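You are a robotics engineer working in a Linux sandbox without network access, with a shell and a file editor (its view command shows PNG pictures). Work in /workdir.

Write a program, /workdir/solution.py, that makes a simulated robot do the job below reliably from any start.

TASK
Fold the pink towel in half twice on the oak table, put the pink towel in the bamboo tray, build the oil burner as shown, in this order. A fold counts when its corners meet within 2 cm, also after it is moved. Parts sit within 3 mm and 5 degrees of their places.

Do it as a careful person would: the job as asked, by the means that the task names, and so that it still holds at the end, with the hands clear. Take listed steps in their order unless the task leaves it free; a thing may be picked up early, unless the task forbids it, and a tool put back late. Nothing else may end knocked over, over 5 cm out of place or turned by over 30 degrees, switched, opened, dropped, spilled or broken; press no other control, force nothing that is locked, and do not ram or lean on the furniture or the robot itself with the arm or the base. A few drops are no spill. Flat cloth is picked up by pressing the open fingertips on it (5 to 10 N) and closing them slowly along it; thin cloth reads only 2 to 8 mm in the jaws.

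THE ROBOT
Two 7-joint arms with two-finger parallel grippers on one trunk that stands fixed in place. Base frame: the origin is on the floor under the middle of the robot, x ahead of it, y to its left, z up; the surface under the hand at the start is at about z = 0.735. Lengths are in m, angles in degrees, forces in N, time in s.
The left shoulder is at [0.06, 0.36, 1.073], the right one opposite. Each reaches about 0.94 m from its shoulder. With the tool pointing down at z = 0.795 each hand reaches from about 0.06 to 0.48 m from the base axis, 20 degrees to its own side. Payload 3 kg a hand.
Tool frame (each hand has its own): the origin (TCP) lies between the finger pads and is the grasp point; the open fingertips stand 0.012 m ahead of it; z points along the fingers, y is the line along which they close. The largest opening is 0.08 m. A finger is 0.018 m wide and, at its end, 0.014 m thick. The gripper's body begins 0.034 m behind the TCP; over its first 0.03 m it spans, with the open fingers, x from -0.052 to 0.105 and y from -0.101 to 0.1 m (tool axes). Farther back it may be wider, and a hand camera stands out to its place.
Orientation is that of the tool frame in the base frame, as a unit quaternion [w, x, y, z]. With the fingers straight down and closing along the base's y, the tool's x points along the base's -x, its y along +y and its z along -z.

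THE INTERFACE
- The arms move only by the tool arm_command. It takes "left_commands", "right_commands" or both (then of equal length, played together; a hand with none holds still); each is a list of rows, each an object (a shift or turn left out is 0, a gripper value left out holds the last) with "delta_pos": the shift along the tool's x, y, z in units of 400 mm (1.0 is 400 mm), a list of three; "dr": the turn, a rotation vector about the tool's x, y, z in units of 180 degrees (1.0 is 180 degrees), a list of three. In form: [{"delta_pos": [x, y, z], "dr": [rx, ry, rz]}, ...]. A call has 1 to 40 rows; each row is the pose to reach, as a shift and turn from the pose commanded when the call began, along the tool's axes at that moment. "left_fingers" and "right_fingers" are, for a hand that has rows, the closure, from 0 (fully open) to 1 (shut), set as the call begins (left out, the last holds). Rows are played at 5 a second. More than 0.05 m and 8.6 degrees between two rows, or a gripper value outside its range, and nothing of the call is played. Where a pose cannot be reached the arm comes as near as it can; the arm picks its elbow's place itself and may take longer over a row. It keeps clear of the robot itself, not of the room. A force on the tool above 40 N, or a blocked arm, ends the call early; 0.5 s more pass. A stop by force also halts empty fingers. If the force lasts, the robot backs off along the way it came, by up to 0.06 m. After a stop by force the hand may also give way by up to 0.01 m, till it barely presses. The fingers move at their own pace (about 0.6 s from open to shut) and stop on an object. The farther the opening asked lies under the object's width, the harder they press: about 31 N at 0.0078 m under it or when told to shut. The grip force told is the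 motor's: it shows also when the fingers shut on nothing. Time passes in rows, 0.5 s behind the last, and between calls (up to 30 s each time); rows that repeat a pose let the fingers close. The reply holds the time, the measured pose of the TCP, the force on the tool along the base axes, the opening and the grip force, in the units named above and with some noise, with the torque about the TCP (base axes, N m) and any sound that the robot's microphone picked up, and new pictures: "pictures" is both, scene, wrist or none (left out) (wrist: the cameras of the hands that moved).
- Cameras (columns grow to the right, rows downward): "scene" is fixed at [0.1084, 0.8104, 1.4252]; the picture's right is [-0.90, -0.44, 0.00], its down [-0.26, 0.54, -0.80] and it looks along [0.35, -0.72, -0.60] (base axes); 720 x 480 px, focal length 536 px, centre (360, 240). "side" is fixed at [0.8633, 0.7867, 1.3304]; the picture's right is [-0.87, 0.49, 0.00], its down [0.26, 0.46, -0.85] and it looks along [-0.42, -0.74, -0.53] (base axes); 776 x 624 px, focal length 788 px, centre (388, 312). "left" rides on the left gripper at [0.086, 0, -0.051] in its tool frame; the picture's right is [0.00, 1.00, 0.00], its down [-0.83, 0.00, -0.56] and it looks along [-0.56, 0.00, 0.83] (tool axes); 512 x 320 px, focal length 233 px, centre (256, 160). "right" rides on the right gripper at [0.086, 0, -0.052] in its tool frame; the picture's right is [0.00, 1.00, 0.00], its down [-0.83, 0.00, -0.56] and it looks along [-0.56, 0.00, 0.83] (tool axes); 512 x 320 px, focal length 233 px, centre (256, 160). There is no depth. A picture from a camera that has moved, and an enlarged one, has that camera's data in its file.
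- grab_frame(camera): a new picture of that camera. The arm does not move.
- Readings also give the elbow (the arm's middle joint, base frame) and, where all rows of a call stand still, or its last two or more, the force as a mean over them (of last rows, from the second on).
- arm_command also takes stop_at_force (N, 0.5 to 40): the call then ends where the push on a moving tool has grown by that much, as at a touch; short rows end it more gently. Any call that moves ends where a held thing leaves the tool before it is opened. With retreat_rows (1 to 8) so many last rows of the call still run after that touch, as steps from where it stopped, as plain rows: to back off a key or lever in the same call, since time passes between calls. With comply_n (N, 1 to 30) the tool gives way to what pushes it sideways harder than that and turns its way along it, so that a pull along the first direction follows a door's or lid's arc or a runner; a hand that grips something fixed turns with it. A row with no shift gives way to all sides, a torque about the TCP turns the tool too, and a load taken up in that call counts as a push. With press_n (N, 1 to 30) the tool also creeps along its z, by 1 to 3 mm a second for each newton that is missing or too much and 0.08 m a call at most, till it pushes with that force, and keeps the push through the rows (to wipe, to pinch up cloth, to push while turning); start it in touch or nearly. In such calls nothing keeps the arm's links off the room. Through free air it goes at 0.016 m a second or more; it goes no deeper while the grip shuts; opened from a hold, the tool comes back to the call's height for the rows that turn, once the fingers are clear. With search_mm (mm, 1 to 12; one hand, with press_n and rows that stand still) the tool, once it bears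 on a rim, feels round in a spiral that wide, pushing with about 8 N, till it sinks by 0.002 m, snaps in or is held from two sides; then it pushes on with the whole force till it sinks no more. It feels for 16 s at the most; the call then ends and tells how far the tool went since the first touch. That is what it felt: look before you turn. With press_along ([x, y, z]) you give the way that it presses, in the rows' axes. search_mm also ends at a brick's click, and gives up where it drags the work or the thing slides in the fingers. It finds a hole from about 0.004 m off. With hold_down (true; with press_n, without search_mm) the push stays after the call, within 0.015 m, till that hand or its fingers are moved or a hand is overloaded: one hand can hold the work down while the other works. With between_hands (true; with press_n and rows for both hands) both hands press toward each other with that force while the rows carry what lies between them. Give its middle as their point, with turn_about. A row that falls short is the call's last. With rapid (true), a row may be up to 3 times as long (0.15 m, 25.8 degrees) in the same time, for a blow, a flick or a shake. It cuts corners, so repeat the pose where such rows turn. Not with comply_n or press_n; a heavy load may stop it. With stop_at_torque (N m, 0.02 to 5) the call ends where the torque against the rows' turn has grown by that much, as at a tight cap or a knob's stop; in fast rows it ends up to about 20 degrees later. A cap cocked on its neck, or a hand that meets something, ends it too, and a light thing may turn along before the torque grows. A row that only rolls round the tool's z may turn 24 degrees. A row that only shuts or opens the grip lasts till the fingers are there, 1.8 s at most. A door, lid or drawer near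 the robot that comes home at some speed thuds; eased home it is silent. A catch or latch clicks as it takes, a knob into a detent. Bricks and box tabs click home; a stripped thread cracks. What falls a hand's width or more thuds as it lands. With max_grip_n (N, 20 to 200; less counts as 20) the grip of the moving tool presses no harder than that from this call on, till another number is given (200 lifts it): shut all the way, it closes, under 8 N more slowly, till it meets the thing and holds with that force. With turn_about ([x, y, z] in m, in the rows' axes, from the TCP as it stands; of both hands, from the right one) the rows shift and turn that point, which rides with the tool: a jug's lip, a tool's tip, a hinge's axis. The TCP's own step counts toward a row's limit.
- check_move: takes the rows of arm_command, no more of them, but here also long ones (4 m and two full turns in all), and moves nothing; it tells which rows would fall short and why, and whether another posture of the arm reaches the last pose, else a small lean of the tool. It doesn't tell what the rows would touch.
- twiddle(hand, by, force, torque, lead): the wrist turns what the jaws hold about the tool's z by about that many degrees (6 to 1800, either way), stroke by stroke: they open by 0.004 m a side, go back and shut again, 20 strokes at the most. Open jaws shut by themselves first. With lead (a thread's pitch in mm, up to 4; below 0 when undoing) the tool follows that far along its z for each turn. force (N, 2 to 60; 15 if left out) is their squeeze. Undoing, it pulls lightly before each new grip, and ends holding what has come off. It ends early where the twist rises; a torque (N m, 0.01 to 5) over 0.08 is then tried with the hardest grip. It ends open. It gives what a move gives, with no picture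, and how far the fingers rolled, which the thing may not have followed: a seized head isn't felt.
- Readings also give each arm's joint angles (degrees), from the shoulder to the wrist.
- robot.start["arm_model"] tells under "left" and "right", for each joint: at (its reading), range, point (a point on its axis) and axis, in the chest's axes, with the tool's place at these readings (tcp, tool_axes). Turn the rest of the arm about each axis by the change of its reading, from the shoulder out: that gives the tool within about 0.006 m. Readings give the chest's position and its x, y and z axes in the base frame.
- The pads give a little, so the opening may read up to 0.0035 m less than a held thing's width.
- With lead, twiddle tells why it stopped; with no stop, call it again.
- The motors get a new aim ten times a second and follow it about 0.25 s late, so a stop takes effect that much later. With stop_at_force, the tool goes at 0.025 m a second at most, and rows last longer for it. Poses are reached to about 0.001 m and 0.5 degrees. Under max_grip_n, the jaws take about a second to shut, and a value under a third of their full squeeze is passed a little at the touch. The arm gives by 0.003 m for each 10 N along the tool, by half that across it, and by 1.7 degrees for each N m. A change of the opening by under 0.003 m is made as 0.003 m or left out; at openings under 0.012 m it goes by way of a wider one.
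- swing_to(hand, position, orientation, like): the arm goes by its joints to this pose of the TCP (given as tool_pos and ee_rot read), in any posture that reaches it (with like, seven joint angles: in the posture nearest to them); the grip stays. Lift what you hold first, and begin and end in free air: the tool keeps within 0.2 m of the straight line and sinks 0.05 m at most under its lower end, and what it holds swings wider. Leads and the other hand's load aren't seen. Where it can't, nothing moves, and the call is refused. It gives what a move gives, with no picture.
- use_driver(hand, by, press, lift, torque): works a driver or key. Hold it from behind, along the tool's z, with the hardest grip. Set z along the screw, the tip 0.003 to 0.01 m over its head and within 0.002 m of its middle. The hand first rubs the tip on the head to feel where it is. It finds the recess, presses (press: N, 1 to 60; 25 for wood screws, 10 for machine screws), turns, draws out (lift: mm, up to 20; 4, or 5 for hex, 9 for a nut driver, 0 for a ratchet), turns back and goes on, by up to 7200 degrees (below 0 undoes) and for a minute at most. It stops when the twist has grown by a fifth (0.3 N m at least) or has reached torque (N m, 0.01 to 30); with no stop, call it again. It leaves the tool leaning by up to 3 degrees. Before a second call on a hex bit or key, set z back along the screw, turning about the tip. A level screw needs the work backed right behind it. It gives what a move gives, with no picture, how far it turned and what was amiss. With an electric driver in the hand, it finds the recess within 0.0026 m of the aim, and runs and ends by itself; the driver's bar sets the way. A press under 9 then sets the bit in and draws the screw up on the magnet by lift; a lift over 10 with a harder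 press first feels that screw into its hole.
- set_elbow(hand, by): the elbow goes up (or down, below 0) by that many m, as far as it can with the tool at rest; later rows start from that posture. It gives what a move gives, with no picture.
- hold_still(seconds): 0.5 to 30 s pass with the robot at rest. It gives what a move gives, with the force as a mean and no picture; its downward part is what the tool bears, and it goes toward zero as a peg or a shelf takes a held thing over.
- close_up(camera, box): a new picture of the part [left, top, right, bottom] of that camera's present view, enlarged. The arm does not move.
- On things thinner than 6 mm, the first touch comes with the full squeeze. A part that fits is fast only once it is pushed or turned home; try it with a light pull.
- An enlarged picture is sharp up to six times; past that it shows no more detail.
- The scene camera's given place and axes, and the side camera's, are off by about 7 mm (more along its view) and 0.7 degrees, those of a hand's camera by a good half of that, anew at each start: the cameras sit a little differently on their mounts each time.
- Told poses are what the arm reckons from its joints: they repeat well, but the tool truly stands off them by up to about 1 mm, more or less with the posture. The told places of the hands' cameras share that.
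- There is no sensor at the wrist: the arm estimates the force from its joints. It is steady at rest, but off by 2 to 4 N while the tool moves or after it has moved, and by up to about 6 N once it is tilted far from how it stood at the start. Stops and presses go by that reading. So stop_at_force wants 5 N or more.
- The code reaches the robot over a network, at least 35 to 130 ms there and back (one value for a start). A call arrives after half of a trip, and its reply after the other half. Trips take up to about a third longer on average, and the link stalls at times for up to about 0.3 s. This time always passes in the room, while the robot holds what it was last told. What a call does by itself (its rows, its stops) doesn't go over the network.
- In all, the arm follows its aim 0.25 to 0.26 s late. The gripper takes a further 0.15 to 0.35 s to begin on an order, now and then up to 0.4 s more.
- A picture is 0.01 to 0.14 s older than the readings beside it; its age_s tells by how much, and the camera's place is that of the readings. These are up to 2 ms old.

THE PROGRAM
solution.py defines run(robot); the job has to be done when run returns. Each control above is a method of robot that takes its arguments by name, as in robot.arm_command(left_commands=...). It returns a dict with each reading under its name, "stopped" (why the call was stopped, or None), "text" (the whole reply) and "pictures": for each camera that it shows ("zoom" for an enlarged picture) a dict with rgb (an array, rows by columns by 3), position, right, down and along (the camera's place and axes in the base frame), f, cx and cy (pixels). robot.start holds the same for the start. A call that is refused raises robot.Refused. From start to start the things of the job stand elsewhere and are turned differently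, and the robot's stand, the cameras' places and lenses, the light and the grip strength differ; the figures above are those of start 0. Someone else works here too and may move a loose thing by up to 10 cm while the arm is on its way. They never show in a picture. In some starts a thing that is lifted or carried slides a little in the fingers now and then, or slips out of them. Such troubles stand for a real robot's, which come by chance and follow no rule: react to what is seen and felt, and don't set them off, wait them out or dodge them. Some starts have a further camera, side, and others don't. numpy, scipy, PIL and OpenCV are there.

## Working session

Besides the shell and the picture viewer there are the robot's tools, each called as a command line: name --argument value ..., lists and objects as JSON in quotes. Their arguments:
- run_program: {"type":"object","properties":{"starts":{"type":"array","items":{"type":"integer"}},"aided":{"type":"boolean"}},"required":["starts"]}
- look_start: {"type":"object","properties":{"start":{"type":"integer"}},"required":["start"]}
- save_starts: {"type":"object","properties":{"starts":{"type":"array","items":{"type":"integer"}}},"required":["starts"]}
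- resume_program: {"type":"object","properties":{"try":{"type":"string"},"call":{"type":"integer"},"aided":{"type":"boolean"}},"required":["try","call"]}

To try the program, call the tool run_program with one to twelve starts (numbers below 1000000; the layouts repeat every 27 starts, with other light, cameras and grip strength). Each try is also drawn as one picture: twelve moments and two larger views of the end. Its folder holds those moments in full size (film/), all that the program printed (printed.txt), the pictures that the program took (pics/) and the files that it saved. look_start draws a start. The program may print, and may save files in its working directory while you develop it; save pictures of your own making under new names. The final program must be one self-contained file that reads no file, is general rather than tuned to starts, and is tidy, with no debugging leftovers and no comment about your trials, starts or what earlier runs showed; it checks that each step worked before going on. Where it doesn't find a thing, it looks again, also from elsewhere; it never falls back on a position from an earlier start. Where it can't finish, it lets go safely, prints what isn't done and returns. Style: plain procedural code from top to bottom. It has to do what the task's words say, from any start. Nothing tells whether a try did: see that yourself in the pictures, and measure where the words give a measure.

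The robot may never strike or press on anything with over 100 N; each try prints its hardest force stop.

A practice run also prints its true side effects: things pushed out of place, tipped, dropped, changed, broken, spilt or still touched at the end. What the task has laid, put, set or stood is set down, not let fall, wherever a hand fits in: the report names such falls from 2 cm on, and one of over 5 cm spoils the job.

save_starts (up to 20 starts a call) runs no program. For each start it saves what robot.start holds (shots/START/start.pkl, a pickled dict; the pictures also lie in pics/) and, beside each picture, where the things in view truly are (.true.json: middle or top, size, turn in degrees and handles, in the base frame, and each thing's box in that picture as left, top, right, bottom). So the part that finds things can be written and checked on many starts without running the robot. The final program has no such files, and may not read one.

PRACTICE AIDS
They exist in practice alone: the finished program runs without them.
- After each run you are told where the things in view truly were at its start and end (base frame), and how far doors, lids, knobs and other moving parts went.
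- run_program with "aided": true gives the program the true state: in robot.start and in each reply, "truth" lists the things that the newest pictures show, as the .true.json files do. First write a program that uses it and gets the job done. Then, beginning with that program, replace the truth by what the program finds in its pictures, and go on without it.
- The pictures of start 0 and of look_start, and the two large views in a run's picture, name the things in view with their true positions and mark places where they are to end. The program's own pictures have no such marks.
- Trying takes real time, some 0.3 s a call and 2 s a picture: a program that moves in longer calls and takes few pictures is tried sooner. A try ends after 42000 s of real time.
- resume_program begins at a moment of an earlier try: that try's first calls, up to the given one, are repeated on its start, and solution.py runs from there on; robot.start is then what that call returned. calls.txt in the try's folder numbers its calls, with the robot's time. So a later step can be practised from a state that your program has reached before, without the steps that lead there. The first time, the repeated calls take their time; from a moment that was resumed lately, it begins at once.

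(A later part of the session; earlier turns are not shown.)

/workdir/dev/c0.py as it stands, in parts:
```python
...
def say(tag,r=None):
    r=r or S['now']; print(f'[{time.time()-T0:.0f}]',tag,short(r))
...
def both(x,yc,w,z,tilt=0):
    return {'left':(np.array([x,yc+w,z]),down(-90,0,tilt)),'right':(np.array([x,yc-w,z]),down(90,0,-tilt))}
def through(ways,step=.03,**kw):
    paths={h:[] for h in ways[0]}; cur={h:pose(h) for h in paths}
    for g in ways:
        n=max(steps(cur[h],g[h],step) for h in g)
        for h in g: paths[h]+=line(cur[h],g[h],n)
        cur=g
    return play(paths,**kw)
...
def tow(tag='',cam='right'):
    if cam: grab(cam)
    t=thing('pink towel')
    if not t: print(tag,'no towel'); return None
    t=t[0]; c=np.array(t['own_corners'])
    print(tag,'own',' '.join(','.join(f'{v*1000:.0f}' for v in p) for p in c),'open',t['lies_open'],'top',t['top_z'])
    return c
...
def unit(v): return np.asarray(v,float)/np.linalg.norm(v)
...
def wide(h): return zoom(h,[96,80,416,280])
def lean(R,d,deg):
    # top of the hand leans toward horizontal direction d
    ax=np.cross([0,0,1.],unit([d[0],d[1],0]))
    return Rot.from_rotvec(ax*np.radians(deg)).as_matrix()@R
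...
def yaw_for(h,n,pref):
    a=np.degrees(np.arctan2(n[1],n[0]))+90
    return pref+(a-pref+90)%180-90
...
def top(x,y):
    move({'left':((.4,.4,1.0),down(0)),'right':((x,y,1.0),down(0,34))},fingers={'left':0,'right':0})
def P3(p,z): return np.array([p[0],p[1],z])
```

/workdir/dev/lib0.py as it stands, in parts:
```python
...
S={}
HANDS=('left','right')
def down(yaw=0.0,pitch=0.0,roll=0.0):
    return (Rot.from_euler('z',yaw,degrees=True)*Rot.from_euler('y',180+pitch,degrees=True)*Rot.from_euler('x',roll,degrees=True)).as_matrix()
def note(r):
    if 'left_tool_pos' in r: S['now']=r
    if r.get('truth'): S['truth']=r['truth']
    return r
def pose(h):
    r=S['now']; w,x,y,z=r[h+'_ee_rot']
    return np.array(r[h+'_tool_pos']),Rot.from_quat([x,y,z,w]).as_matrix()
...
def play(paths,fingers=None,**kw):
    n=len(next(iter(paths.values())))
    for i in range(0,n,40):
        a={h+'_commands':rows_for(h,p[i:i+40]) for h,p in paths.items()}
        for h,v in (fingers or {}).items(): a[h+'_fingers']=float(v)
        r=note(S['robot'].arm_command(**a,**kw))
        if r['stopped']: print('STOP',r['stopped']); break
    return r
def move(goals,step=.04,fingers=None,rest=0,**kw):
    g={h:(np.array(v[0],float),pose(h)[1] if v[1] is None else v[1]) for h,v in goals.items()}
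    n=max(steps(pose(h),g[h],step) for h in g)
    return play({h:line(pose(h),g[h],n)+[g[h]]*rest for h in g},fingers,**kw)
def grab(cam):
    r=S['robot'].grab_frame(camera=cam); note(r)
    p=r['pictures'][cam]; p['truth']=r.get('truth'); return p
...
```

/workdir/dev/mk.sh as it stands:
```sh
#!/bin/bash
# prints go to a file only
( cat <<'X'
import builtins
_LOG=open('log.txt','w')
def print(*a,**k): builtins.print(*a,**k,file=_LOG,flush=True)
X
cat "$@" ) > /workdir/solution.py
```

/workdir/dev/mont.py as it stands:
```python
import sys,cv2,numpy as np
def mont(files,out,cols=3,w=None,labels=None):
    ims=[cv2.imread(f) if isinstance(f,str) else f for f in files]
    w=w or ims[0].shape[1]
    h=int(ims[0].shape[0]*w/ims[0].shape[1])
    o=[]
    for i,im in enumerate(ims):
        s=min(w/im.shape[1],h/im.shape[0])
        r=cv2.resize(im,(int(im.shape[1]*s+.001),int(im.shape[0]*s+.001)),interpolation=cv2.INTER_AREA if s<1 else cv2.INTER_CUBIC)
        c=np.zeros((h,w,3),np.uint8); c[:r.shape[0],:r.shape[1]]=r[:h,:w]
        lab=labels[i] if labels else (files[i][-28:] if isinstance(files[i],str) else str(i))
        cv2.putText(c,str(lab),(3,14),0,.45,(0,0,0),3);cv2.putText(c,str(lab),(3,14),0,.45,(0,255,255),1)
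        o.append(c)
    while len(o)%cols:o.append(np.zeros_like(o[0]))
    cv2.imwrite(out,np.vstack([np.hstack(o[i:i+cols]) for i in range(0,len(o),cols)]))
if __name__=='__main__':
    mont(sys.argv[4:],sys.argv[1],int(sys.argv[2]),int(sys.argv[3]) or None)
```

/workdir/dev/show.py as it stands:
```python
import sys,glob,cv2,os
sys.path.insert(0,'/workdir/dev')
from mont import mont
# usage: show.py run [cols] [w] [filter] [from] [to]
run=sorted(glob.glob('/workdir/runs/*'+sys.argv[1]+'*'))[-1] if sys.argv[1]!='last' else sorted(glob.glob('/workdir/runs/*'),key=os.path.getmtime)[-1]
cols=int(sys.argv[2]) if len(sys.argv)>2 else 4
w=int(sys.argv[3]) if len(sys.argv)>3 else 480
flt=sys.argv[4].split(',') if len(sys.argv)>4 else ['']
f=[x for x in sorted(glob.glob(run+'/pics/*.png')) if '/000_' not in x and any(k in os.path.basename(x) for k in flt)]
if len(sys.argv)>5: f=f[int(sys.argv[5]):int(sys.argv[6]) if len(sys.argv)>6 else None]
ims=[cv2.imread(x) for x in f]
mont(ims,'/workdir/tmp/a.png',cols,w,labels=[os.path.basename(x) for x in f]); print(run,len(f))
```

View /workdir/tmp/a.png

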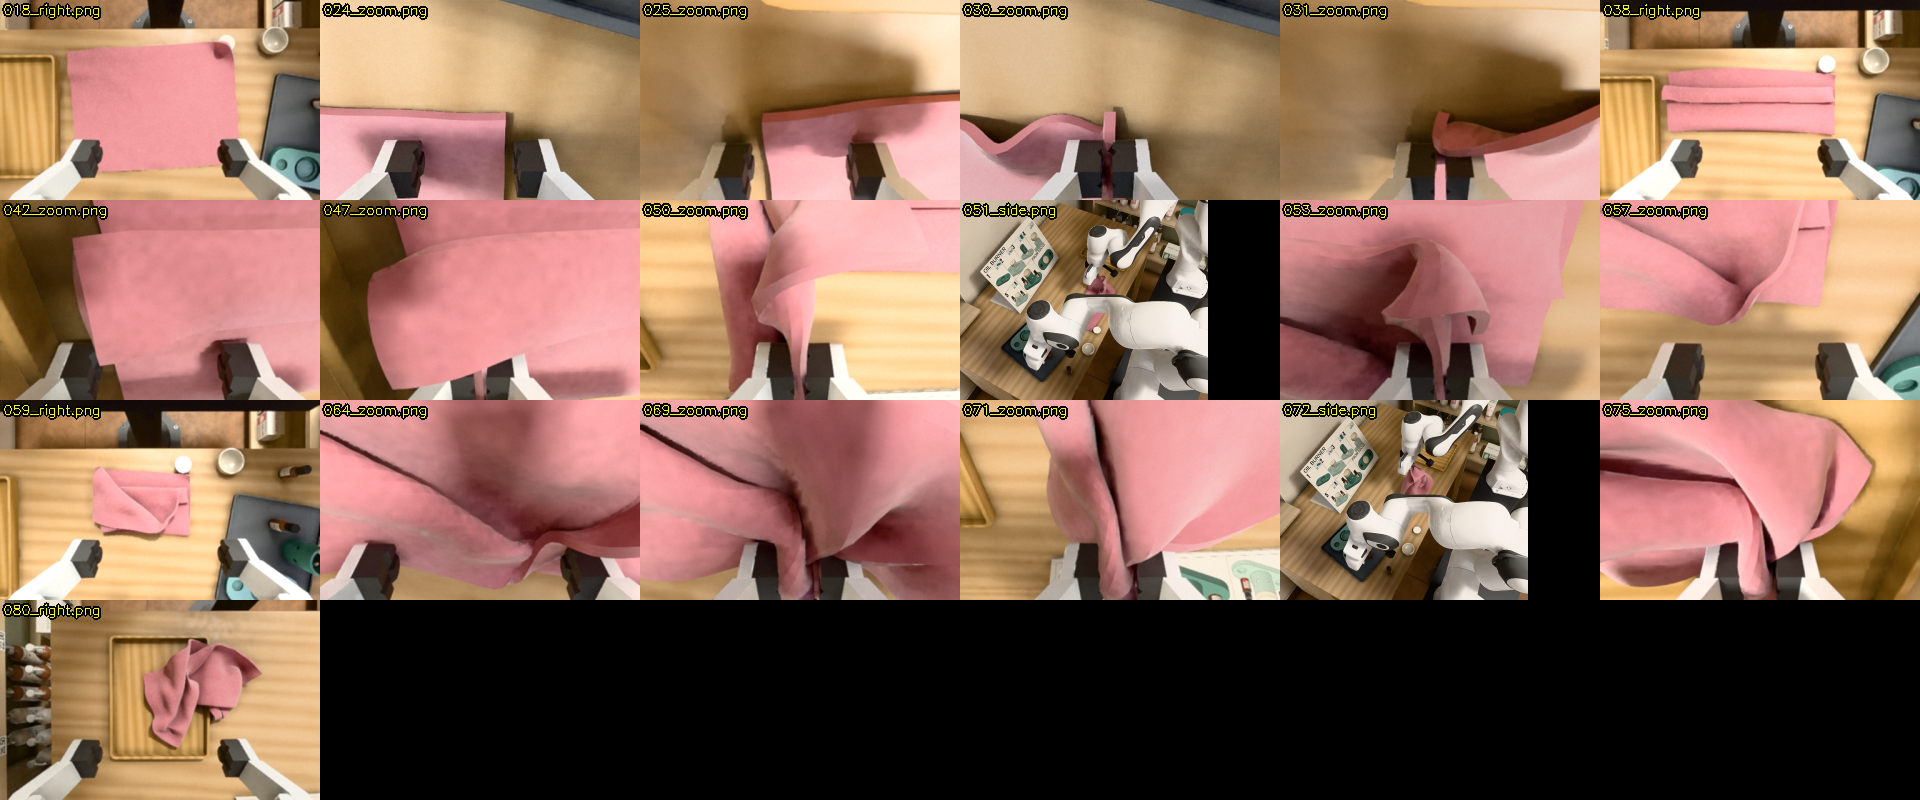

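View /workdir/runs/010_start11/film.png

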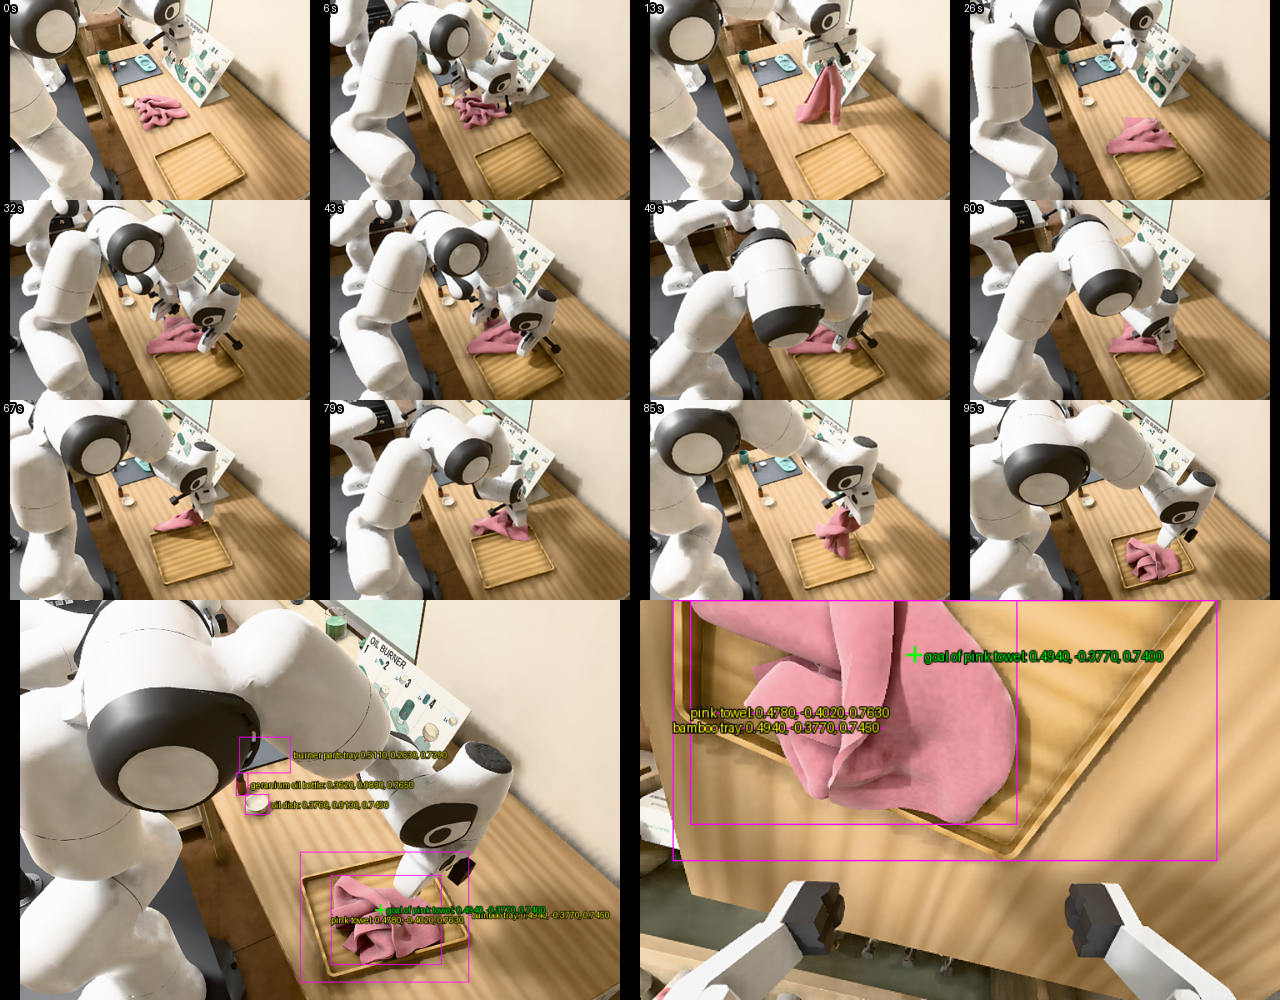

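```bash
cd /workdir; sed -n 14,24p runs/010_start21/calls.txt; cat >> dev/c0.py <<'E'
def edge_pinch(spec,opening=.04,roll=5,out=.005,gaps=(.03,.02,.01),z=.74,pin=1.0,force=6):
    g={}
    for h,(p,n,pref) in spec.items():
        q=np.array(p,float)-(opening/2-out)*n; q[2]=z+.011
        g[h]=(q,lean(down(yaw_for(h,n,pref)),n,roll))
    through([{h:(p+[0,0,d],R) for h,(p,R) in g.items()} for d in (.09,.028)],step=.04,fingers={h:1-opening/.08 for h in g})
    move({h:(p+[0,0,.004],R) for h,(p,R) in g.items()},step=.005,stop_at_force=8)
    play({h:[pose(h)]*3 for h in g},press_n=force)
    for h in g: wide(h)
    last=opening
    for gp in gaps:
        play({h:[(pose(h)[0]-pin*spec[h][1]*(last-gp)/2*k,pose(h)[1]) for k in (.5,1)] for h in g},{h:1-gp/.08 for h in g},press_n=force); last=gp
    play({h:[pose(h)] for h in g},{h:1 for h in g},press_n=force)
    say('pinched')
    for h in g: wide(h)
    return {h:pose(h)[0] for h in g}
E
cat > dev/e9.py <<'E'
def run(robot):
    S['robot']=robot; note(robot.start)
    c=tow('flat'); b=np.array([.495,-.435,.74]); front=b[0]-.2; yc=b[1]+.115+.045+.197-.06
    e=unit(P3(c[0]-c[1],0)); n=np.array([e[1],-e[0],0])
    move({'left':((front+.2,yc+.2,.92),down(-90)),'right':((front+.2,yc-.2,.92),down(90))})
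    G=edge_pinch({'left':(c[0]-.02*e,n,-90),'right':(c[1]+.02*e,n,90)})
    c=tow('held',None)
    w=np.linalg.norm(G['left']-G['right'])/2
    through([{h:(P3(G[h],.79),pose(h)[1]) for h in HANDS},both(front+.12,yc,w,1.03),both(front+.05,yc,w,1.05)],step=.035); tow('hang',None)
    through([both(front+.07,yc,w,1.0),both(front+.20,yc,w,.885)],step=.025); tow('half',None)
    grab('left');grab('right')
    through([both(front+.17,yc,w,.85),both(front+.10,yc,w,.79)],step=.025); c=tow('near',None)
    grab('left');grab('right')
    e=unit(P3(c[3]-c[2],0)); n=np.array([e[1],-e[0],0])
    RR={h:lean(down(yaw_for(h,n,p)),-n,15) for h,p in(('left',-90),('right',90))}
    E={'left':c[3]-.02*e,'right':c[2]+.02*e}
    def at(s,z): return {h:(P3(E[h]+n*s,z),RR[h]) for h in HANDS}
    through([at(.06,.768),at(.03,.763)],step=.012); tow('down',None)
    wide('left');wide('right')
    play({h:[pose(h)] for h in HANDS},{h:.6 for h in HANDS}); tow('open',None)
    wide('left');wide('right')
    through([at(-.03,.77),at(-.04,.83)],step=.015)
    top(front+.15,yc); c=tow('fold1')
E
dev/mk.sh dev/lib0.py dev/c0.py dev/e9.py; cat > dev/lg.sh <<'E'
#!/bin/bash
cd /workdir; for d in $(ls -d runs/* | tail -${1:-1}); do echo $d; cat $(find $d -name log.txt) | sed 's/; the commanded pose.*//; s/stopped in row//' | cut -c1-${2:-190}; done
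E
chmod +x dev/lg.sh
```

```text
14 29.7 s grab_frame
15 32.6 s arm_command
16 34.5 s arm_command
17 35.5 s arm_command
18 36.6 s arm_command
19 36.6 s close_up
20 36.7 s close_up
21 38.2 s arm_command
22 39.6 s arm_command
23 45.1 s arm_command
24 45.3 s close_up
```

resume_program --try "010_start21" --call 15 --aided true

```text
start 21: the program ran to its end; ended at 63 s after 29 calls; force stops 0; side effects: none; picture: runs/011_start21/film.png
truly, at the start (base frame, m): pink towel middle [0.523, -0.049, 0.754], its own corners [[0.513, 0.021, 0.738], [0.406, -0.089, 0.738], [0.625, -0.142, 0.74], [0.582, 0.078, 0.739]], 34% lying open; oak table top [0.635, -0.09, 0.735], turned -90.0 degrees; bamboo tray top [0.495, -0.435, 0.74], turned -90.0 degrees; burner base middle [0.563, 0.245, 0.746], turned -90.0 degrees; unlit tealight middle [0.548, 0.437, 0.743], turned -107.0 degrees; burner chimney middle [0.463, 0.31, 0.773], turned -90.0 degrees; oil dish middle [0.424, 0.449, 0.745], turned 74.0 degrees; geranium oil bottle middle [0.332, 0.094, 0.765], turned 130.0 degrees; geranium oil bottle middle [0.674, 0.238, 0.765], turned -30.0 degrees; burner parts tray middle [0.485, 0.255, 0.739], turned -90.0 degrees; oil burner leaflet middle [0.813, -0.058, 0.868], turned -75.0 degrees; bamboo tray middle [0.495, -0.435, 0.745], turned -90.0 degrees; succulent middle [0.958, 0.45, 0.824], turned -90.0 degrees
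truly, at the end (base frame, m): pink towel middle [0.419, -0.134, 0.743], its own corners [[0.321, 0.045, 0.745], [0.357, -0.316, 0.764], [0.368, -0.317, 0.752], [0.328, 0.048, 0.738]], 50% lying open; oak table top [0.635, -0.09, 0.735], turned -90.0 degrees; bamboo tray top [0.495, -0.435, 0.74], turned -90.0 degrees; burner base middle [0.563, 0.245, 0.746], turned -90.0 degrees; unlit tealight middle [0.548, 0.437, 0.743], turned -107.0 degrees; burner chimney middle [0.463, 0.31, 0.773], turned -90.0 degrees; oil dish middle [0.424, 0.449, 0.745], turned 74.0 degrees; geranium oil bottle middle [0.332, 0.094, 0.765], turned 130.0 degrees; geranium oil bottle middle [0.674, 0.238, 0.765], turned -30.0 degrees; burner parts tray middle [0.485, 0.255, 0.739], turned -90.0 degrees; bamboo tray middle [0.495, -0.435, 0.745], turned -90.0 degrees; oil burner leaflet middle [0.813, -0.058, 0.868], turned -75.0 degrees; till cash drawer middle [0.09, 0.685, 0.956], slid to 0.0 (shut 0.0, open 0.3)
truly, parts that move: till cash drawer slides from 0 (shut) to 300 (open) mm: 0 at the start, 0 to 0 on the way, 0 at the end
```

```bash
cd /workdir; dev/lg.sh; python3 dev/show.py last 5 380 zoom,right,left 2
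```

```text
runs/011_start21
flat own 595,113,738 639,-278,738 345,-308,741 306,79,743 open 0.99 top 0.745
[119] pinched 567,89,750 gap=4.8 g=21.1 | 607,-262,750 gap=4.6 g=25.5
held own 565,109,738 609,-281,739 347,-309,741 305,79,743 open 0.94 top 0.754
hang own 347,59,1035 347,-334,1037 289,-334,780 295,56,780 open 0.21 top 1.052
half own 497,58,872 497,-335,874 359,-321,765 357,55,739 open 0.51 top 0.89
near own 398,59,777 396,-334,778 360,-320,764 357,55,739 open 0.48 top 0.794
down own 391,56,753 396,-319,758 369,-317,753 328,47,739 open 0.47 top 0.775
open own 403,55,757 386,-319,777 369,-317,754 327,47,740 open 0.47 top 0.778
fold1 own 321,45,745 357,-316,764 368,-317,752 328,48,738 open 0.5 top 0.774
/workdir/runs/011_start21 12
```

View /workdir/tmp/a.png

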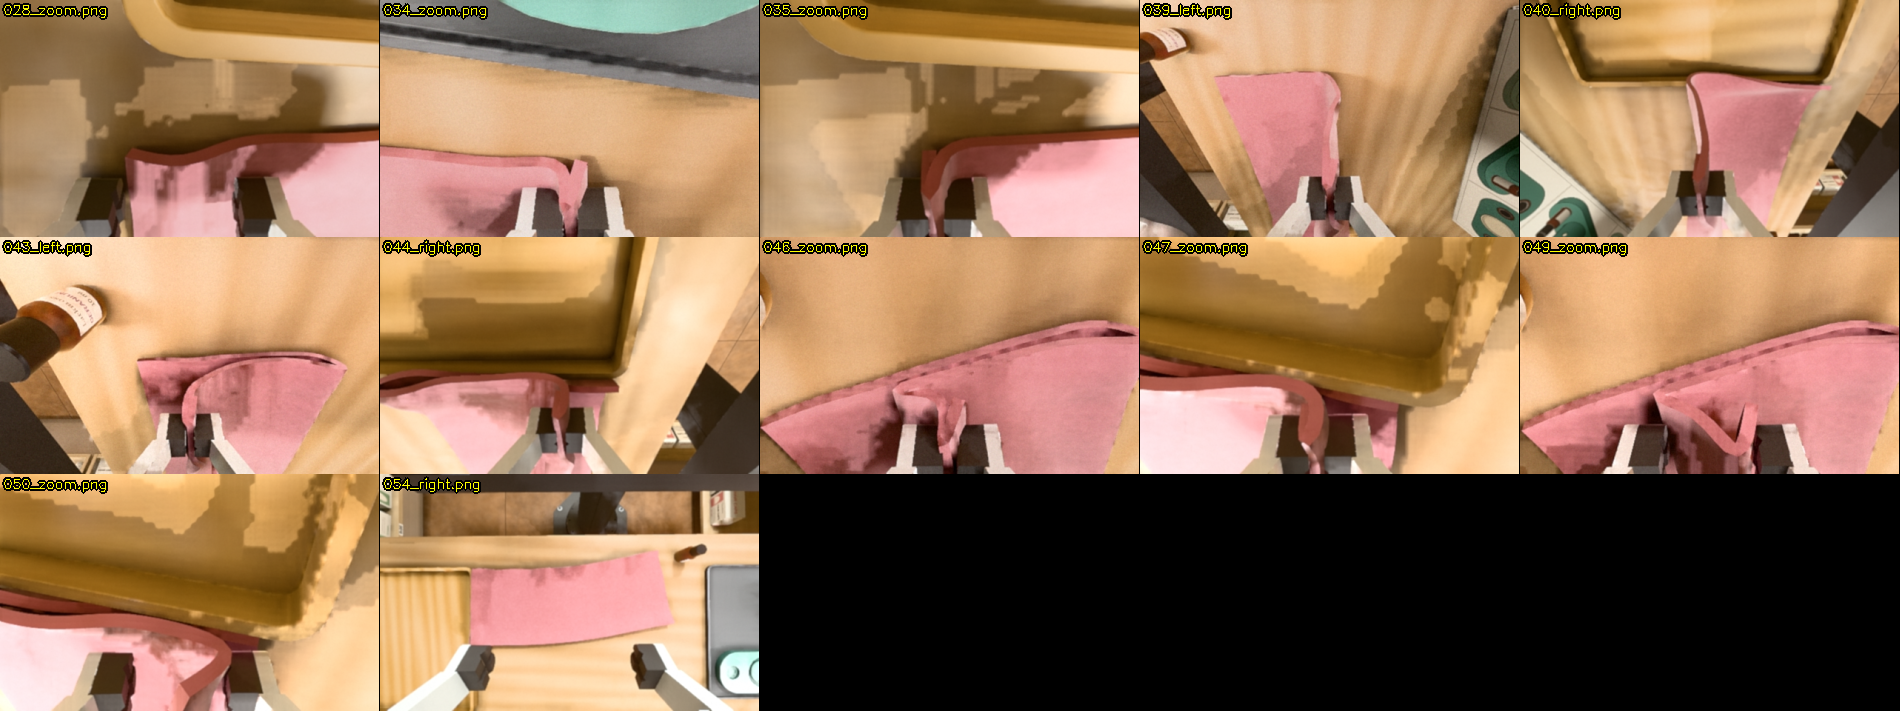

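```bash
cd /workdir; cat > dev/e10.py <<'E'
def run(robot):
    S['robot']=robot; note(robot.start)
    b=np.array([.495,-.435,.74]); front=b[0]-.2; yc=b[1]+.115+.04+.197
    B=np.array([.332,.094,0])
    through([{'left':(P3(B,z),down(-45))} for z in(.9,.82)],step=.04); move({'left':(P3(B,.79),None)},step=.01,rest=1)
    play({'left':[pose('left')]},{'left':1},max_grip_n=20); say('bottle')
    through([{'left':(P3(p,z),down(-45))} for p,z in((B,.9),((.35,.42),.9),((.35,.42),.80))],step=.04)
    move({'left':(P3((.35,.42),.78),None)},step=.003,stop_at_force=5); say('set')
    play({'left':[pose('left')]},{'left':.3},max_grip_n=200); move({'left':(P3((.35,.42),.92),None)})
    c=tow('flat')
    e=unit(P3(c[0]-c[1],0)); n=np.array([e[1],-e[0],0])
    move({'left':((front+.2,yc+.2,.92),down(-90)),'right':((front+.2,yc-.2,.92),down(90))})
    G=edge_pinch({'left':(c[0]-.02*e,n,-90),'right':(c[1]+.02*e,n,90)})
    w=np.linalg.norm(G['left']-G['right'])/2
    through([{h:(P3(G[h],.79),pose(h)[1]) for h in HANDS},both(front+.12,yc,w,1.03),both(front+.02,yc,w,1.04)]+[both(front+.02,yc,w,1.04)]*5,step=.035); tow('hang',None)
    through([both(front+.035,yc,w,1.01),both(front+.175,yc,w,.875)],step=.025); c=tow('half',None)
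    e=unit(P3(c[3]-c[2],0)); n=np.array([e[1],-e[0],0])
    RR={h:down(yaw_for(h,n,p)) for h,p in(('left',-90),('right',90))}
    E={'left':(c[3]+c[2])/2+w*e,'right':(c[3]+c[2])/2-w*e}
    def at(s,z): return {h:(P3(E[h]+n*s,z),RR[h]) for h in HANDS}
    through([at(.13,.862),at(.08,.815),at(.04,.772)],step=.02); tow('down',None)
    wide('left');wide('right')
    through([at(.03,.77),at(.015,.768),at(-.03,.772),at(-.04,.83)],step=.015,fingers={h:.6 for h in HANDS})
    top(front+.15,yc); c=tow('fold1')
    A=(c[0]+c[3])/2; B=(c[1]+c[2])/2; e=unit(P3(A-B,0)); n=np.array([e[1],-e[0],0])
    G=edge_pinch({'right':(B+.06*n,-e,0)},opening=.044,roll=8,z=.742,out=.007,gaps=(.034,.024,.014))['right']
    c=tow('held',None); A=(c[0]+c[3])/2
    R0=down(yaw_for('right',e,0)); E=A+.06*n
    def at(s,z): return {'right':(P3(E-e*s,z),R0)}
    through([{'right':(P3(G+.005*e,.785),R0)},at(.30,.86),at(.19,.915)],step=.025); wide('right'); grab('side'); tow('top',None)
    through([at(.11,.85),at(.045,.782)],step=.02); wide('right'); tow('down',None)
    through([at(.035,.78),at(.015,.778),at(-.03,.782),at(-.04,.84)],step=.015,fingers={'right':.5}); wide('right')
    top(front+.15,yc+.1); c=tow('fold2')
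E
dev/mk.sh dev/lib0.py dev/c0.py dev/e10.py
```

```text
(no output)
```

resume_program --try "010_start21" --call 15 --aided true

```text
start 21: the program ran to its end; ended at 98 s after 46 calls; force stops 3, the hardest at 46 N; side effects: none; picture: runs/012_start21/film.png
truly, at the start (base frame, m): pink towel middle [0.523, -0.049, 0.754], its own corners [[0.513, 0.021, 0.738], [0.406, -0.089, 0.738], [0.625, -0.142, 0.74], [0.582, 0.078, 0.739]], 34% lying open; oak table top [0.635, -0.09, 0.735], turned -90.0 degrees; bamboo tray top [0.495, -0.435, 0.74], turned -90.0 degrees; burner base middle [0.563, 0.245, 0.746], turned -90.0 degrees; unlit tealight middle [0.548, 0.437, 0.743], turned -107.0 degrees; burner chimney middle [0.463, 0.31, 0.773], turned -90.0 degrees; oil dish middle [0.424, 0.449, 0.745], turned 74.0 degrees; geranium oil bottle middle [0.332, 0.094, 0.765], turned 130.0 degrees; geranium oil bottle middle [0.674, 0.238, 0.765], turned -30.0 degrees; burner parts tray middle [0.485, 0.255, 0.739], turned -90.0 degrees; oil burner leaflet middle [0.813, -0.058, 0.868], turned -75.0 degrees; bamboo tray middle [0.495, -0.435, 0.745], turned -90.0 degrees; succulent middle [0.958, 0.45, 0.824], turned -90.0 degrees
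truly, at the end (base frame, m): pink towel middle [0.388, 0.007, 0.747], its own corners [[0.316, 0.108, 0.744], [0.327, 0.106, 0.751], [0.333, 0.077, 0.757], [0.315, 0.11, 0.738]], 27% lying open; oak table top [0.635, -0.09, 0.735], turned -90.0 degrees; bamboo tray top [0.495, -0.435, 0.74], turned -90.0 degrees; burner base middle [0.563, 0.245, 0.746], turned -90.0 degrees; unlit tealight middle [0.548, 0.437, 0.743], turned -107.0 degrees; burner chimney middle [0.463, 0.31, 0.773], turned -90.0 degrees; oil dish middle [0.424, 0.449, 0.745], turned 74.0 degrees; geranium oil bottle middle [0.349, 0.42, 0.765], turned 130.0 degrees; geranium oil bottle middle [0.674, 0.238, 0.765], turned -30.0 degrees; burner parts tray middle [0.485, 0.255, 0.739], turned -90.0 degrees; oil burner leaflet middle [0.813, -0.058, 0.868], turned -75.0 degrees; till cash drawer middle [0.09, 0.685, 0.956], slid to 0.0 (shut 0.0, open 0.3)
truly, parts that move: till cash drawer slides from 0 (shut) to 300 (open) mm: 0 at the start, 0 to 0 on the way, 0 at the end
```

```bash
cd /workdir; dev/lg.sh; python3 dev/show.py last 5 380 zoom,right,left,side 6
```

```text
runs/012_start21
[7] bottle 332,94,790 gap=18.3 g=19.7
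STOP  5 (left hand): the force on the tool passed its limit at 40 N (the readings are from after the stop)
[20] set 350,420,790 gap=18.3 g=19.8
flat own 595,113,738 639,-278,738 345,-308,741 305,79,742 open 0.99 top 0.744
[47] pinched 568,89,750 gap=4.4 g=33.0 | 606,-262,750 gap=4.6 g=19.9
hang own 315,107,1038 315,-278,1024 270,-278,765 274,110,768 open 0.16 top 1.04
half own 470,108,876 471,-280,863 313,-283,741 315,110,738 open 0.58 top 0.879
down own 355,106,773 354,-283,760 312,-283,740 315,110,738 open 0.51 top 0.776
fold1 own 316,108,744 315,-281,759 310,-282,739 315,110,738 open 0.51 top 0.759
[130] pinched 373,-250,752 gap=12.4 g=32.7
held own 316,108,744 330,-276,758 333,-262,750 315,110,738 open 0.5 top 0.762
top own 316,108,744 329,-104,919 331,-88,909 315,110,738 open 0.29 top 0.925
STOP  11 (right hand): the force on the tool passed its limit at 46 N (the readings are from after the stop) (hand on the other arm)
down own 316,108,744 338,14,812 340,31,804 315,110,738 open 0.27 top 0.815
STOP  5 (right hand): the force on the tool passed its limit at 46 N (the readings are from after the stop) (hand on the other arm)
fold2 own 316,108,744 327,106,751 333,77,757 315,110,738 open 0.27 top 0.768
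/workdir/runs/012_start21 9
```

View /workdir/tmp/a.png

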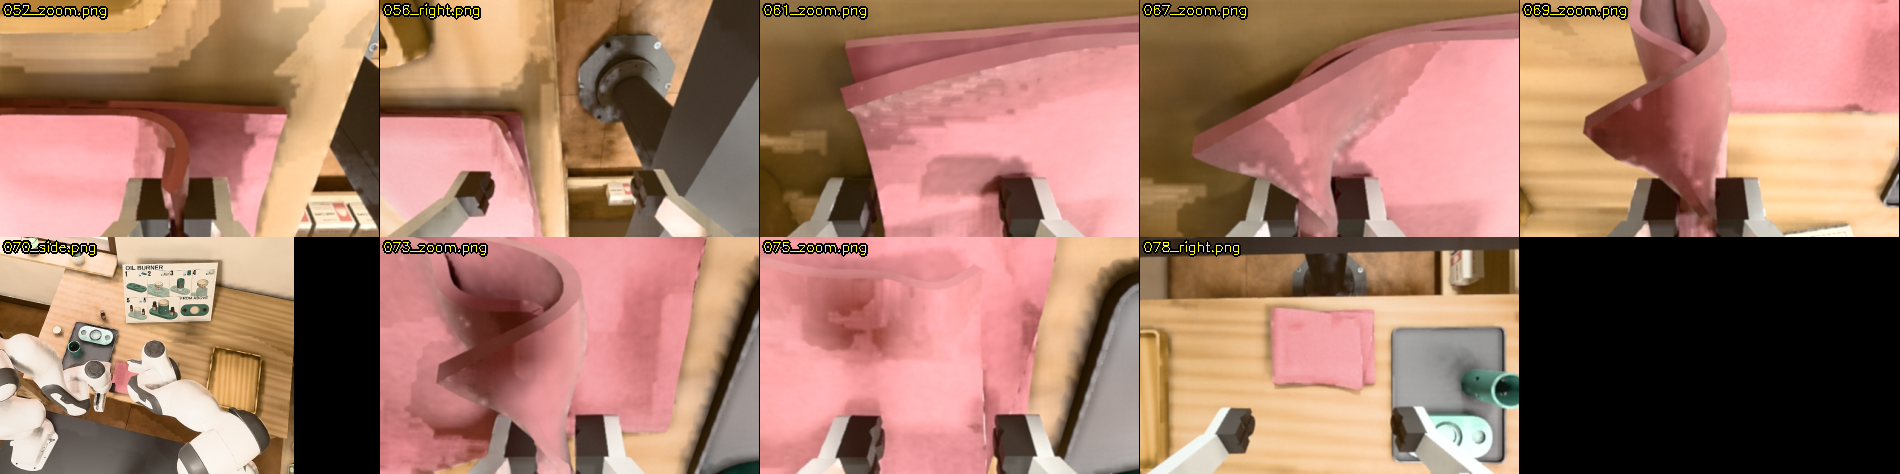

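```bash
cd /workdir; ls; ls dev; cat dev/lib0.py; cat dev/c0.py; cat dev/mk.sh dev/lg.sh
```

```text
dev
pics
runs
shots
solution.py
start0
tmp
c0.py
e1.py
e10.py
e2.py
e3.py
e4.py
e5.py
e6.py
e7.py
e8.py
e9.py
free.py
lay.py
lg.sh
lib0.py
mk.sh
mont.py
show.py
import numpy as np, cv2, pickle, time
from scipy.spatial.transform import Rotation as Rot, Slerp
S={}
HANDS=('left','right')
def down(yaw=0.0,pitch=0.0,roll=0.0):
    return (Rot.from_euler('z',yaw,degrees=True)*Rot.from_euler('y',180+pitch,degrees=True)*Rot.from_euler('x',roll,degrees=True)).as_matrix()
def note(r):
    if 'left_tool_pos' in r: S['now']=r
    if r.get('truth'): S['truth']=r['truth']
    return r
def pose(h):
    r=S['now']; w,x,y,z=r[h+'_ee_rot']
    return np.array(r[h+'_tool_pos']),Rot.from_quat([x,y,z,w]).as_matrix()
def rows_for(h,poses):
    p0,R0=pose(h)
    return [{'delta_pos':(R0.T@(p-p0)/.4).tolist(),'dr':(Rot.from_matrix(R0.T@R).as_rotvec()/np.pi).tolist()} for p,R in poses]
def line(a,b,n):
    rv=Rot.from_matrix(a[1].T@b[1]).as_rotvec()
    return [(a[0]+(b[0]-a[0])*k/n,a[1]@Rot.from_rotvec(rv*k/n).as_matrix()) for k in range(1,n+1)]
def steps(a,b,step,turn=8):
    return max(1,int(np.ceil(max(np.linalg.norm(b[0]-a[0])/step,np.degrees(Rot.from_matrix(a[1].T@b[1]).magnitude())/turn))))
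def play(paths,fingers=None,**kw):
    n=len(next(iter(paths.values())))
    for i in range(0,n,40):
        a={h+'_commands':rows_for(h,p[i:i+40]) for h,p in paths.items()}
        for h,v in (fingers or {}).items(): a[h+'_fingers']=float(v)
        r=note(S['robot'].arm_command(**a,**kw))
        if r['stopped']: print('STOP',r['stopped']); break
    return r
def move(goals,step=.04,fingers=None,rest=0,**kw):
    g={h:(np.array(v[0],float),pose(h)[1] if v[1] is None else v[1]) for h,v in goals.items()}
    n=max(steps(pose(h),g[h],step) for h in g)
    return play({h:line(pose(h),g[h],n)+[g[h]]*rest for h in g},fingers,**kw)
def grab(cam):
    r=S['robot'].grab_frame(camera=cam); note(r)
    p=r['pictures'][cam]; p['truth']=r.get('truth'); return p
def zoom(cam,box):
    r=S['robot'].close_up(camera=cam,box=[int(b) for b in box]); note(r)
    p=r['pictures']['zoom']; p['truth']=r.get('truth'); return p
def project(c,P):
    d=np.asarray(P,float)-c['position']; z=d@c['along']
    return np.stack([c['cx']+c['f']*(d@c['right'])/z,c['cy']+c['f']*(d@c['down'])/z],-1)
def thing(n):
    return [t for t in S['truth'] if t['name']==n]
def short(r):
    return ' | '.join(f"{h[0]} p={r[h+'_tool_pos']} F={r[h+'_contact_force']} gap={r[h+'_finger_gap']} g={r[h+'_grip_force']}" for h in HANDS)+f" t={r['t']}"
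def tow(tag='',cam='scene'):
    p=grab(cam); t=thing('pink towel')
    if not t: print(tag,'no towel'); return None
    t=t[0]; c=np.array(t['own_corners'])
    print(tag,'own',t['own_corners'],'open',t['lies_open'],'top',t['top_z'],'sides',np.round(np.linalg.norm(c-np.roll(c,-1,0),axis=1),3),{k:v for k,v in t.items() if k not in('name','centre','corners','top_z','own_corners','lies_open','box')})
    return c
T0=time.time()
def say(tag,r=None):
    r=r or S['now']; print(f'[{time.time()-T0:.0f}]',tag,short(r))
def pinch(pts,opening=.04,force=7,mode='press'):
    # pts: hand -> (xy, R)
    f={h:1-opening/.08 for h in pts}
    move({h:((*p[:2],.775),R) for h,(p,R) in pts.items()},fingers=f,rest=1)
    r=move({h:((*p[:2],.757),R) for h,(p,R) in pts.items()},step=.01); say('above')
    r=play({h:[pose(h)]*4 for h in pts},press_n=force); say('pressed')
    r=play({h:[pose(h)] for h in pts},{h:1 for h in pts},press_n=force); say('shut')
def both(x,yc,w,z,tilt=0):
    return {'left':(np.array([x,yc+w,z]),down(-90,0,tilt)),'right':(np.array([x,yc-w,z]),down(90,0,-tilt))}
def through(ways,step=.03,**kw):
    paths={h:[] for h in ways[0]}; cur={h:pose(h) for h in paths}
    for g in ways:
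        n=max(steps(cur[h],g[h],step) for h in g)
        for h in g: paths[h]+=line(cur[h],g[h],n)
        cur=g
    return play(paths,**kw)
def short(r):
    return ' | '.join(f"{np.round(r[h+'_tool_pos'],3).tolist()} Fz={r[h+'_contact_force'][2]} gap={r[h+'_finger_gap']*1000:.1f} g={r[h+'_grip_force']}" for h in HANDS)
def tow(tag='',cam='right'):
    if cam: grab(cam)
    t=thing('pink towel')
    if not t: print(tag,'no towel'); return None
    t=t[0]; c=np.array(t['own_corners'])
    print(tag,'own',' '.join(','.join(f'{v*1000:.0f}' for v in p) for p in c),'open',t['lies_open'],'top',t['top_z'])
    return c
def tips(h): return zoom(h,[176,170,336,270])
def unit(v): return np.asarray(v,float)/np.linalg.norm(v)
def pinch(pts,opening=.04,force=7,shut=1):
    f={h:1-opening/.08 for h in pts}
    move({h:((*p[:2],p[2]+.035),R) for h,(p,R) in pts.items()},fingers=f,rest=1)
    r=move({h:((*p[:2],p[2]+.015),R) for h,(p,R) in pts.items()},step=.01)
    r=play({h:[pose(h)]*3 for h in pts},press_n=force); say('pressed')
    r=play({h:[pose(h)] for h in pts},{h:shut[h] if isinstance(shut,dict) else shut for h in pts},press_n=force); say('shut')
def spot(cam,P,half=40):
    c=grab(cam); u,v=project(c,P); u=np.clip(u,half*1.6,512-half*1.6); v=np.clip(v,half,320-half)
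    return zoom(cam,[u-half*1.6,v-half,u+half*1.6,v+half])
def wide(h): return zoom(h,[96,80,416,280])
def lean(R,d,deg):
    # top of the hand leans toward horizontal direction d
    ax=np.cross([0,0,1.],unit([d[0],d[1],0]))
    return Rot.from_rotvec(ax*np.radians(deg)).as_matrix()@R
def short(r):
    return ' | '.join(f"{','.join(f'{v*1000:.0f}' for v in r[h+'_tool_pos'])} gap={r[h+'_finger_gap']*1000:.1f} g={r[h+'_grip_force']}" for h in HANDS if r[h+'_finger_gap']<.079)
def yaw_for(h,n,pref):
    a=np.degrees(np.arctan2(n[1],n[0]))+90
    return pref+(a-pref+90)%180-90
def edge_pinch(spec,opening=.04,roll=5,out=.005,shuts=(.3,.6,1),z=.74):
    # spec: hand -> (edge point, outward normal, preferred yaw)
    g={}
    for h,(p,n,pref) in spec.items():
        q=np.array(p,float)-(opening/2-out)*n; q[2]=z
        g[h]=(q,lean(down(yaw_for(h,n,pref)),n,roll))
    f0=1-opening/.08
    through([{h:(p+R[:,2]*-d,R) for h,(p,R) in g.items()} for d in (.10,.04)],step=.04,fingers={h:f0 for h in g})
    move({h:(p-R[:,2]*.016,R) for h,(p,R) in g.items()},step=.012)
    play({h:[pose(h)]*3 for h in g},press_n=7)
    for h in g: wide(h)
    for s in shuts: play({h:[pose(h)] for h in g},{h:f0+(1-f0)*s for h in g},press_n=7)
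    say('pinched')
    for h in g: wide(h)
    return {h:pose(h)[0] for h in g}
def top(x,y):
    move({'left':((.4,.4,1.0),down(0)),'right':((x,y,1.0),down(0,34))},fingers={'left':0,'right':0})
def P3(p,z): return np.array([p[0],p[1],z])
def edge_pinch(spec,opening=.04,roll=5,out=.005,gaps=(.03,.02,.01),z=.74,pin=1.0,force=6):
    g={}
    for h,(p,n,pref) in spec.items():
        q=np.array(p,float)-(opening/2-out)*n; q[2]=z+.011
        g[h]=(q,lean(down(yaw_for(h,n,pref)),n,roll))
    through([{h:(p+[0,0,d],R) for h,(p,R) in g.items()} for d in (.09,.028)],step=.04,fingers={h:1-opening/.08 for h in g})
    move({h:(p+[0,0,.004],R) for h,(p,R) in g.items()},step=.005,stop_at_force=8)
    play({h:[pose(h)]*3 for h in g},press_n=force)
    for h in g: wide(h)
    last=opening
    for gp in gaps:
        play({h:[(pose(h)[0]-pin*spec[h][1]*(last-gp)/2*k,pose(h)[1]) for k in (.5,1)] for h in g},{h:1-gp/.08 for h in g},press_n=force); last=gp
    play({h:[pose(h)] for h in g},{h:1 for h in g},press_n=force)
    say('pinched')
    for h in g: wide(h)
    return {h:pose(h)[0] for h in g}
#!/bin/bash
# prints go to a file only
( cat <<'X'
import builtins
_LOG=open('log.txt','w')
def print(*a,**k): builtins.print(*a,**k,file=_LOG,flush=True)
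X
cat "$@" ) > /workdir/solution.py
#!/bin/bash
cd /workdir; for d in $(ls -d runs/* | tail -${1:-1}); do echo $d; cat $(find $d -name log.txt) | sed 's/; the commanded pose.*//; s/stopped in row//' | cut -c1-${2:-190}; done
```

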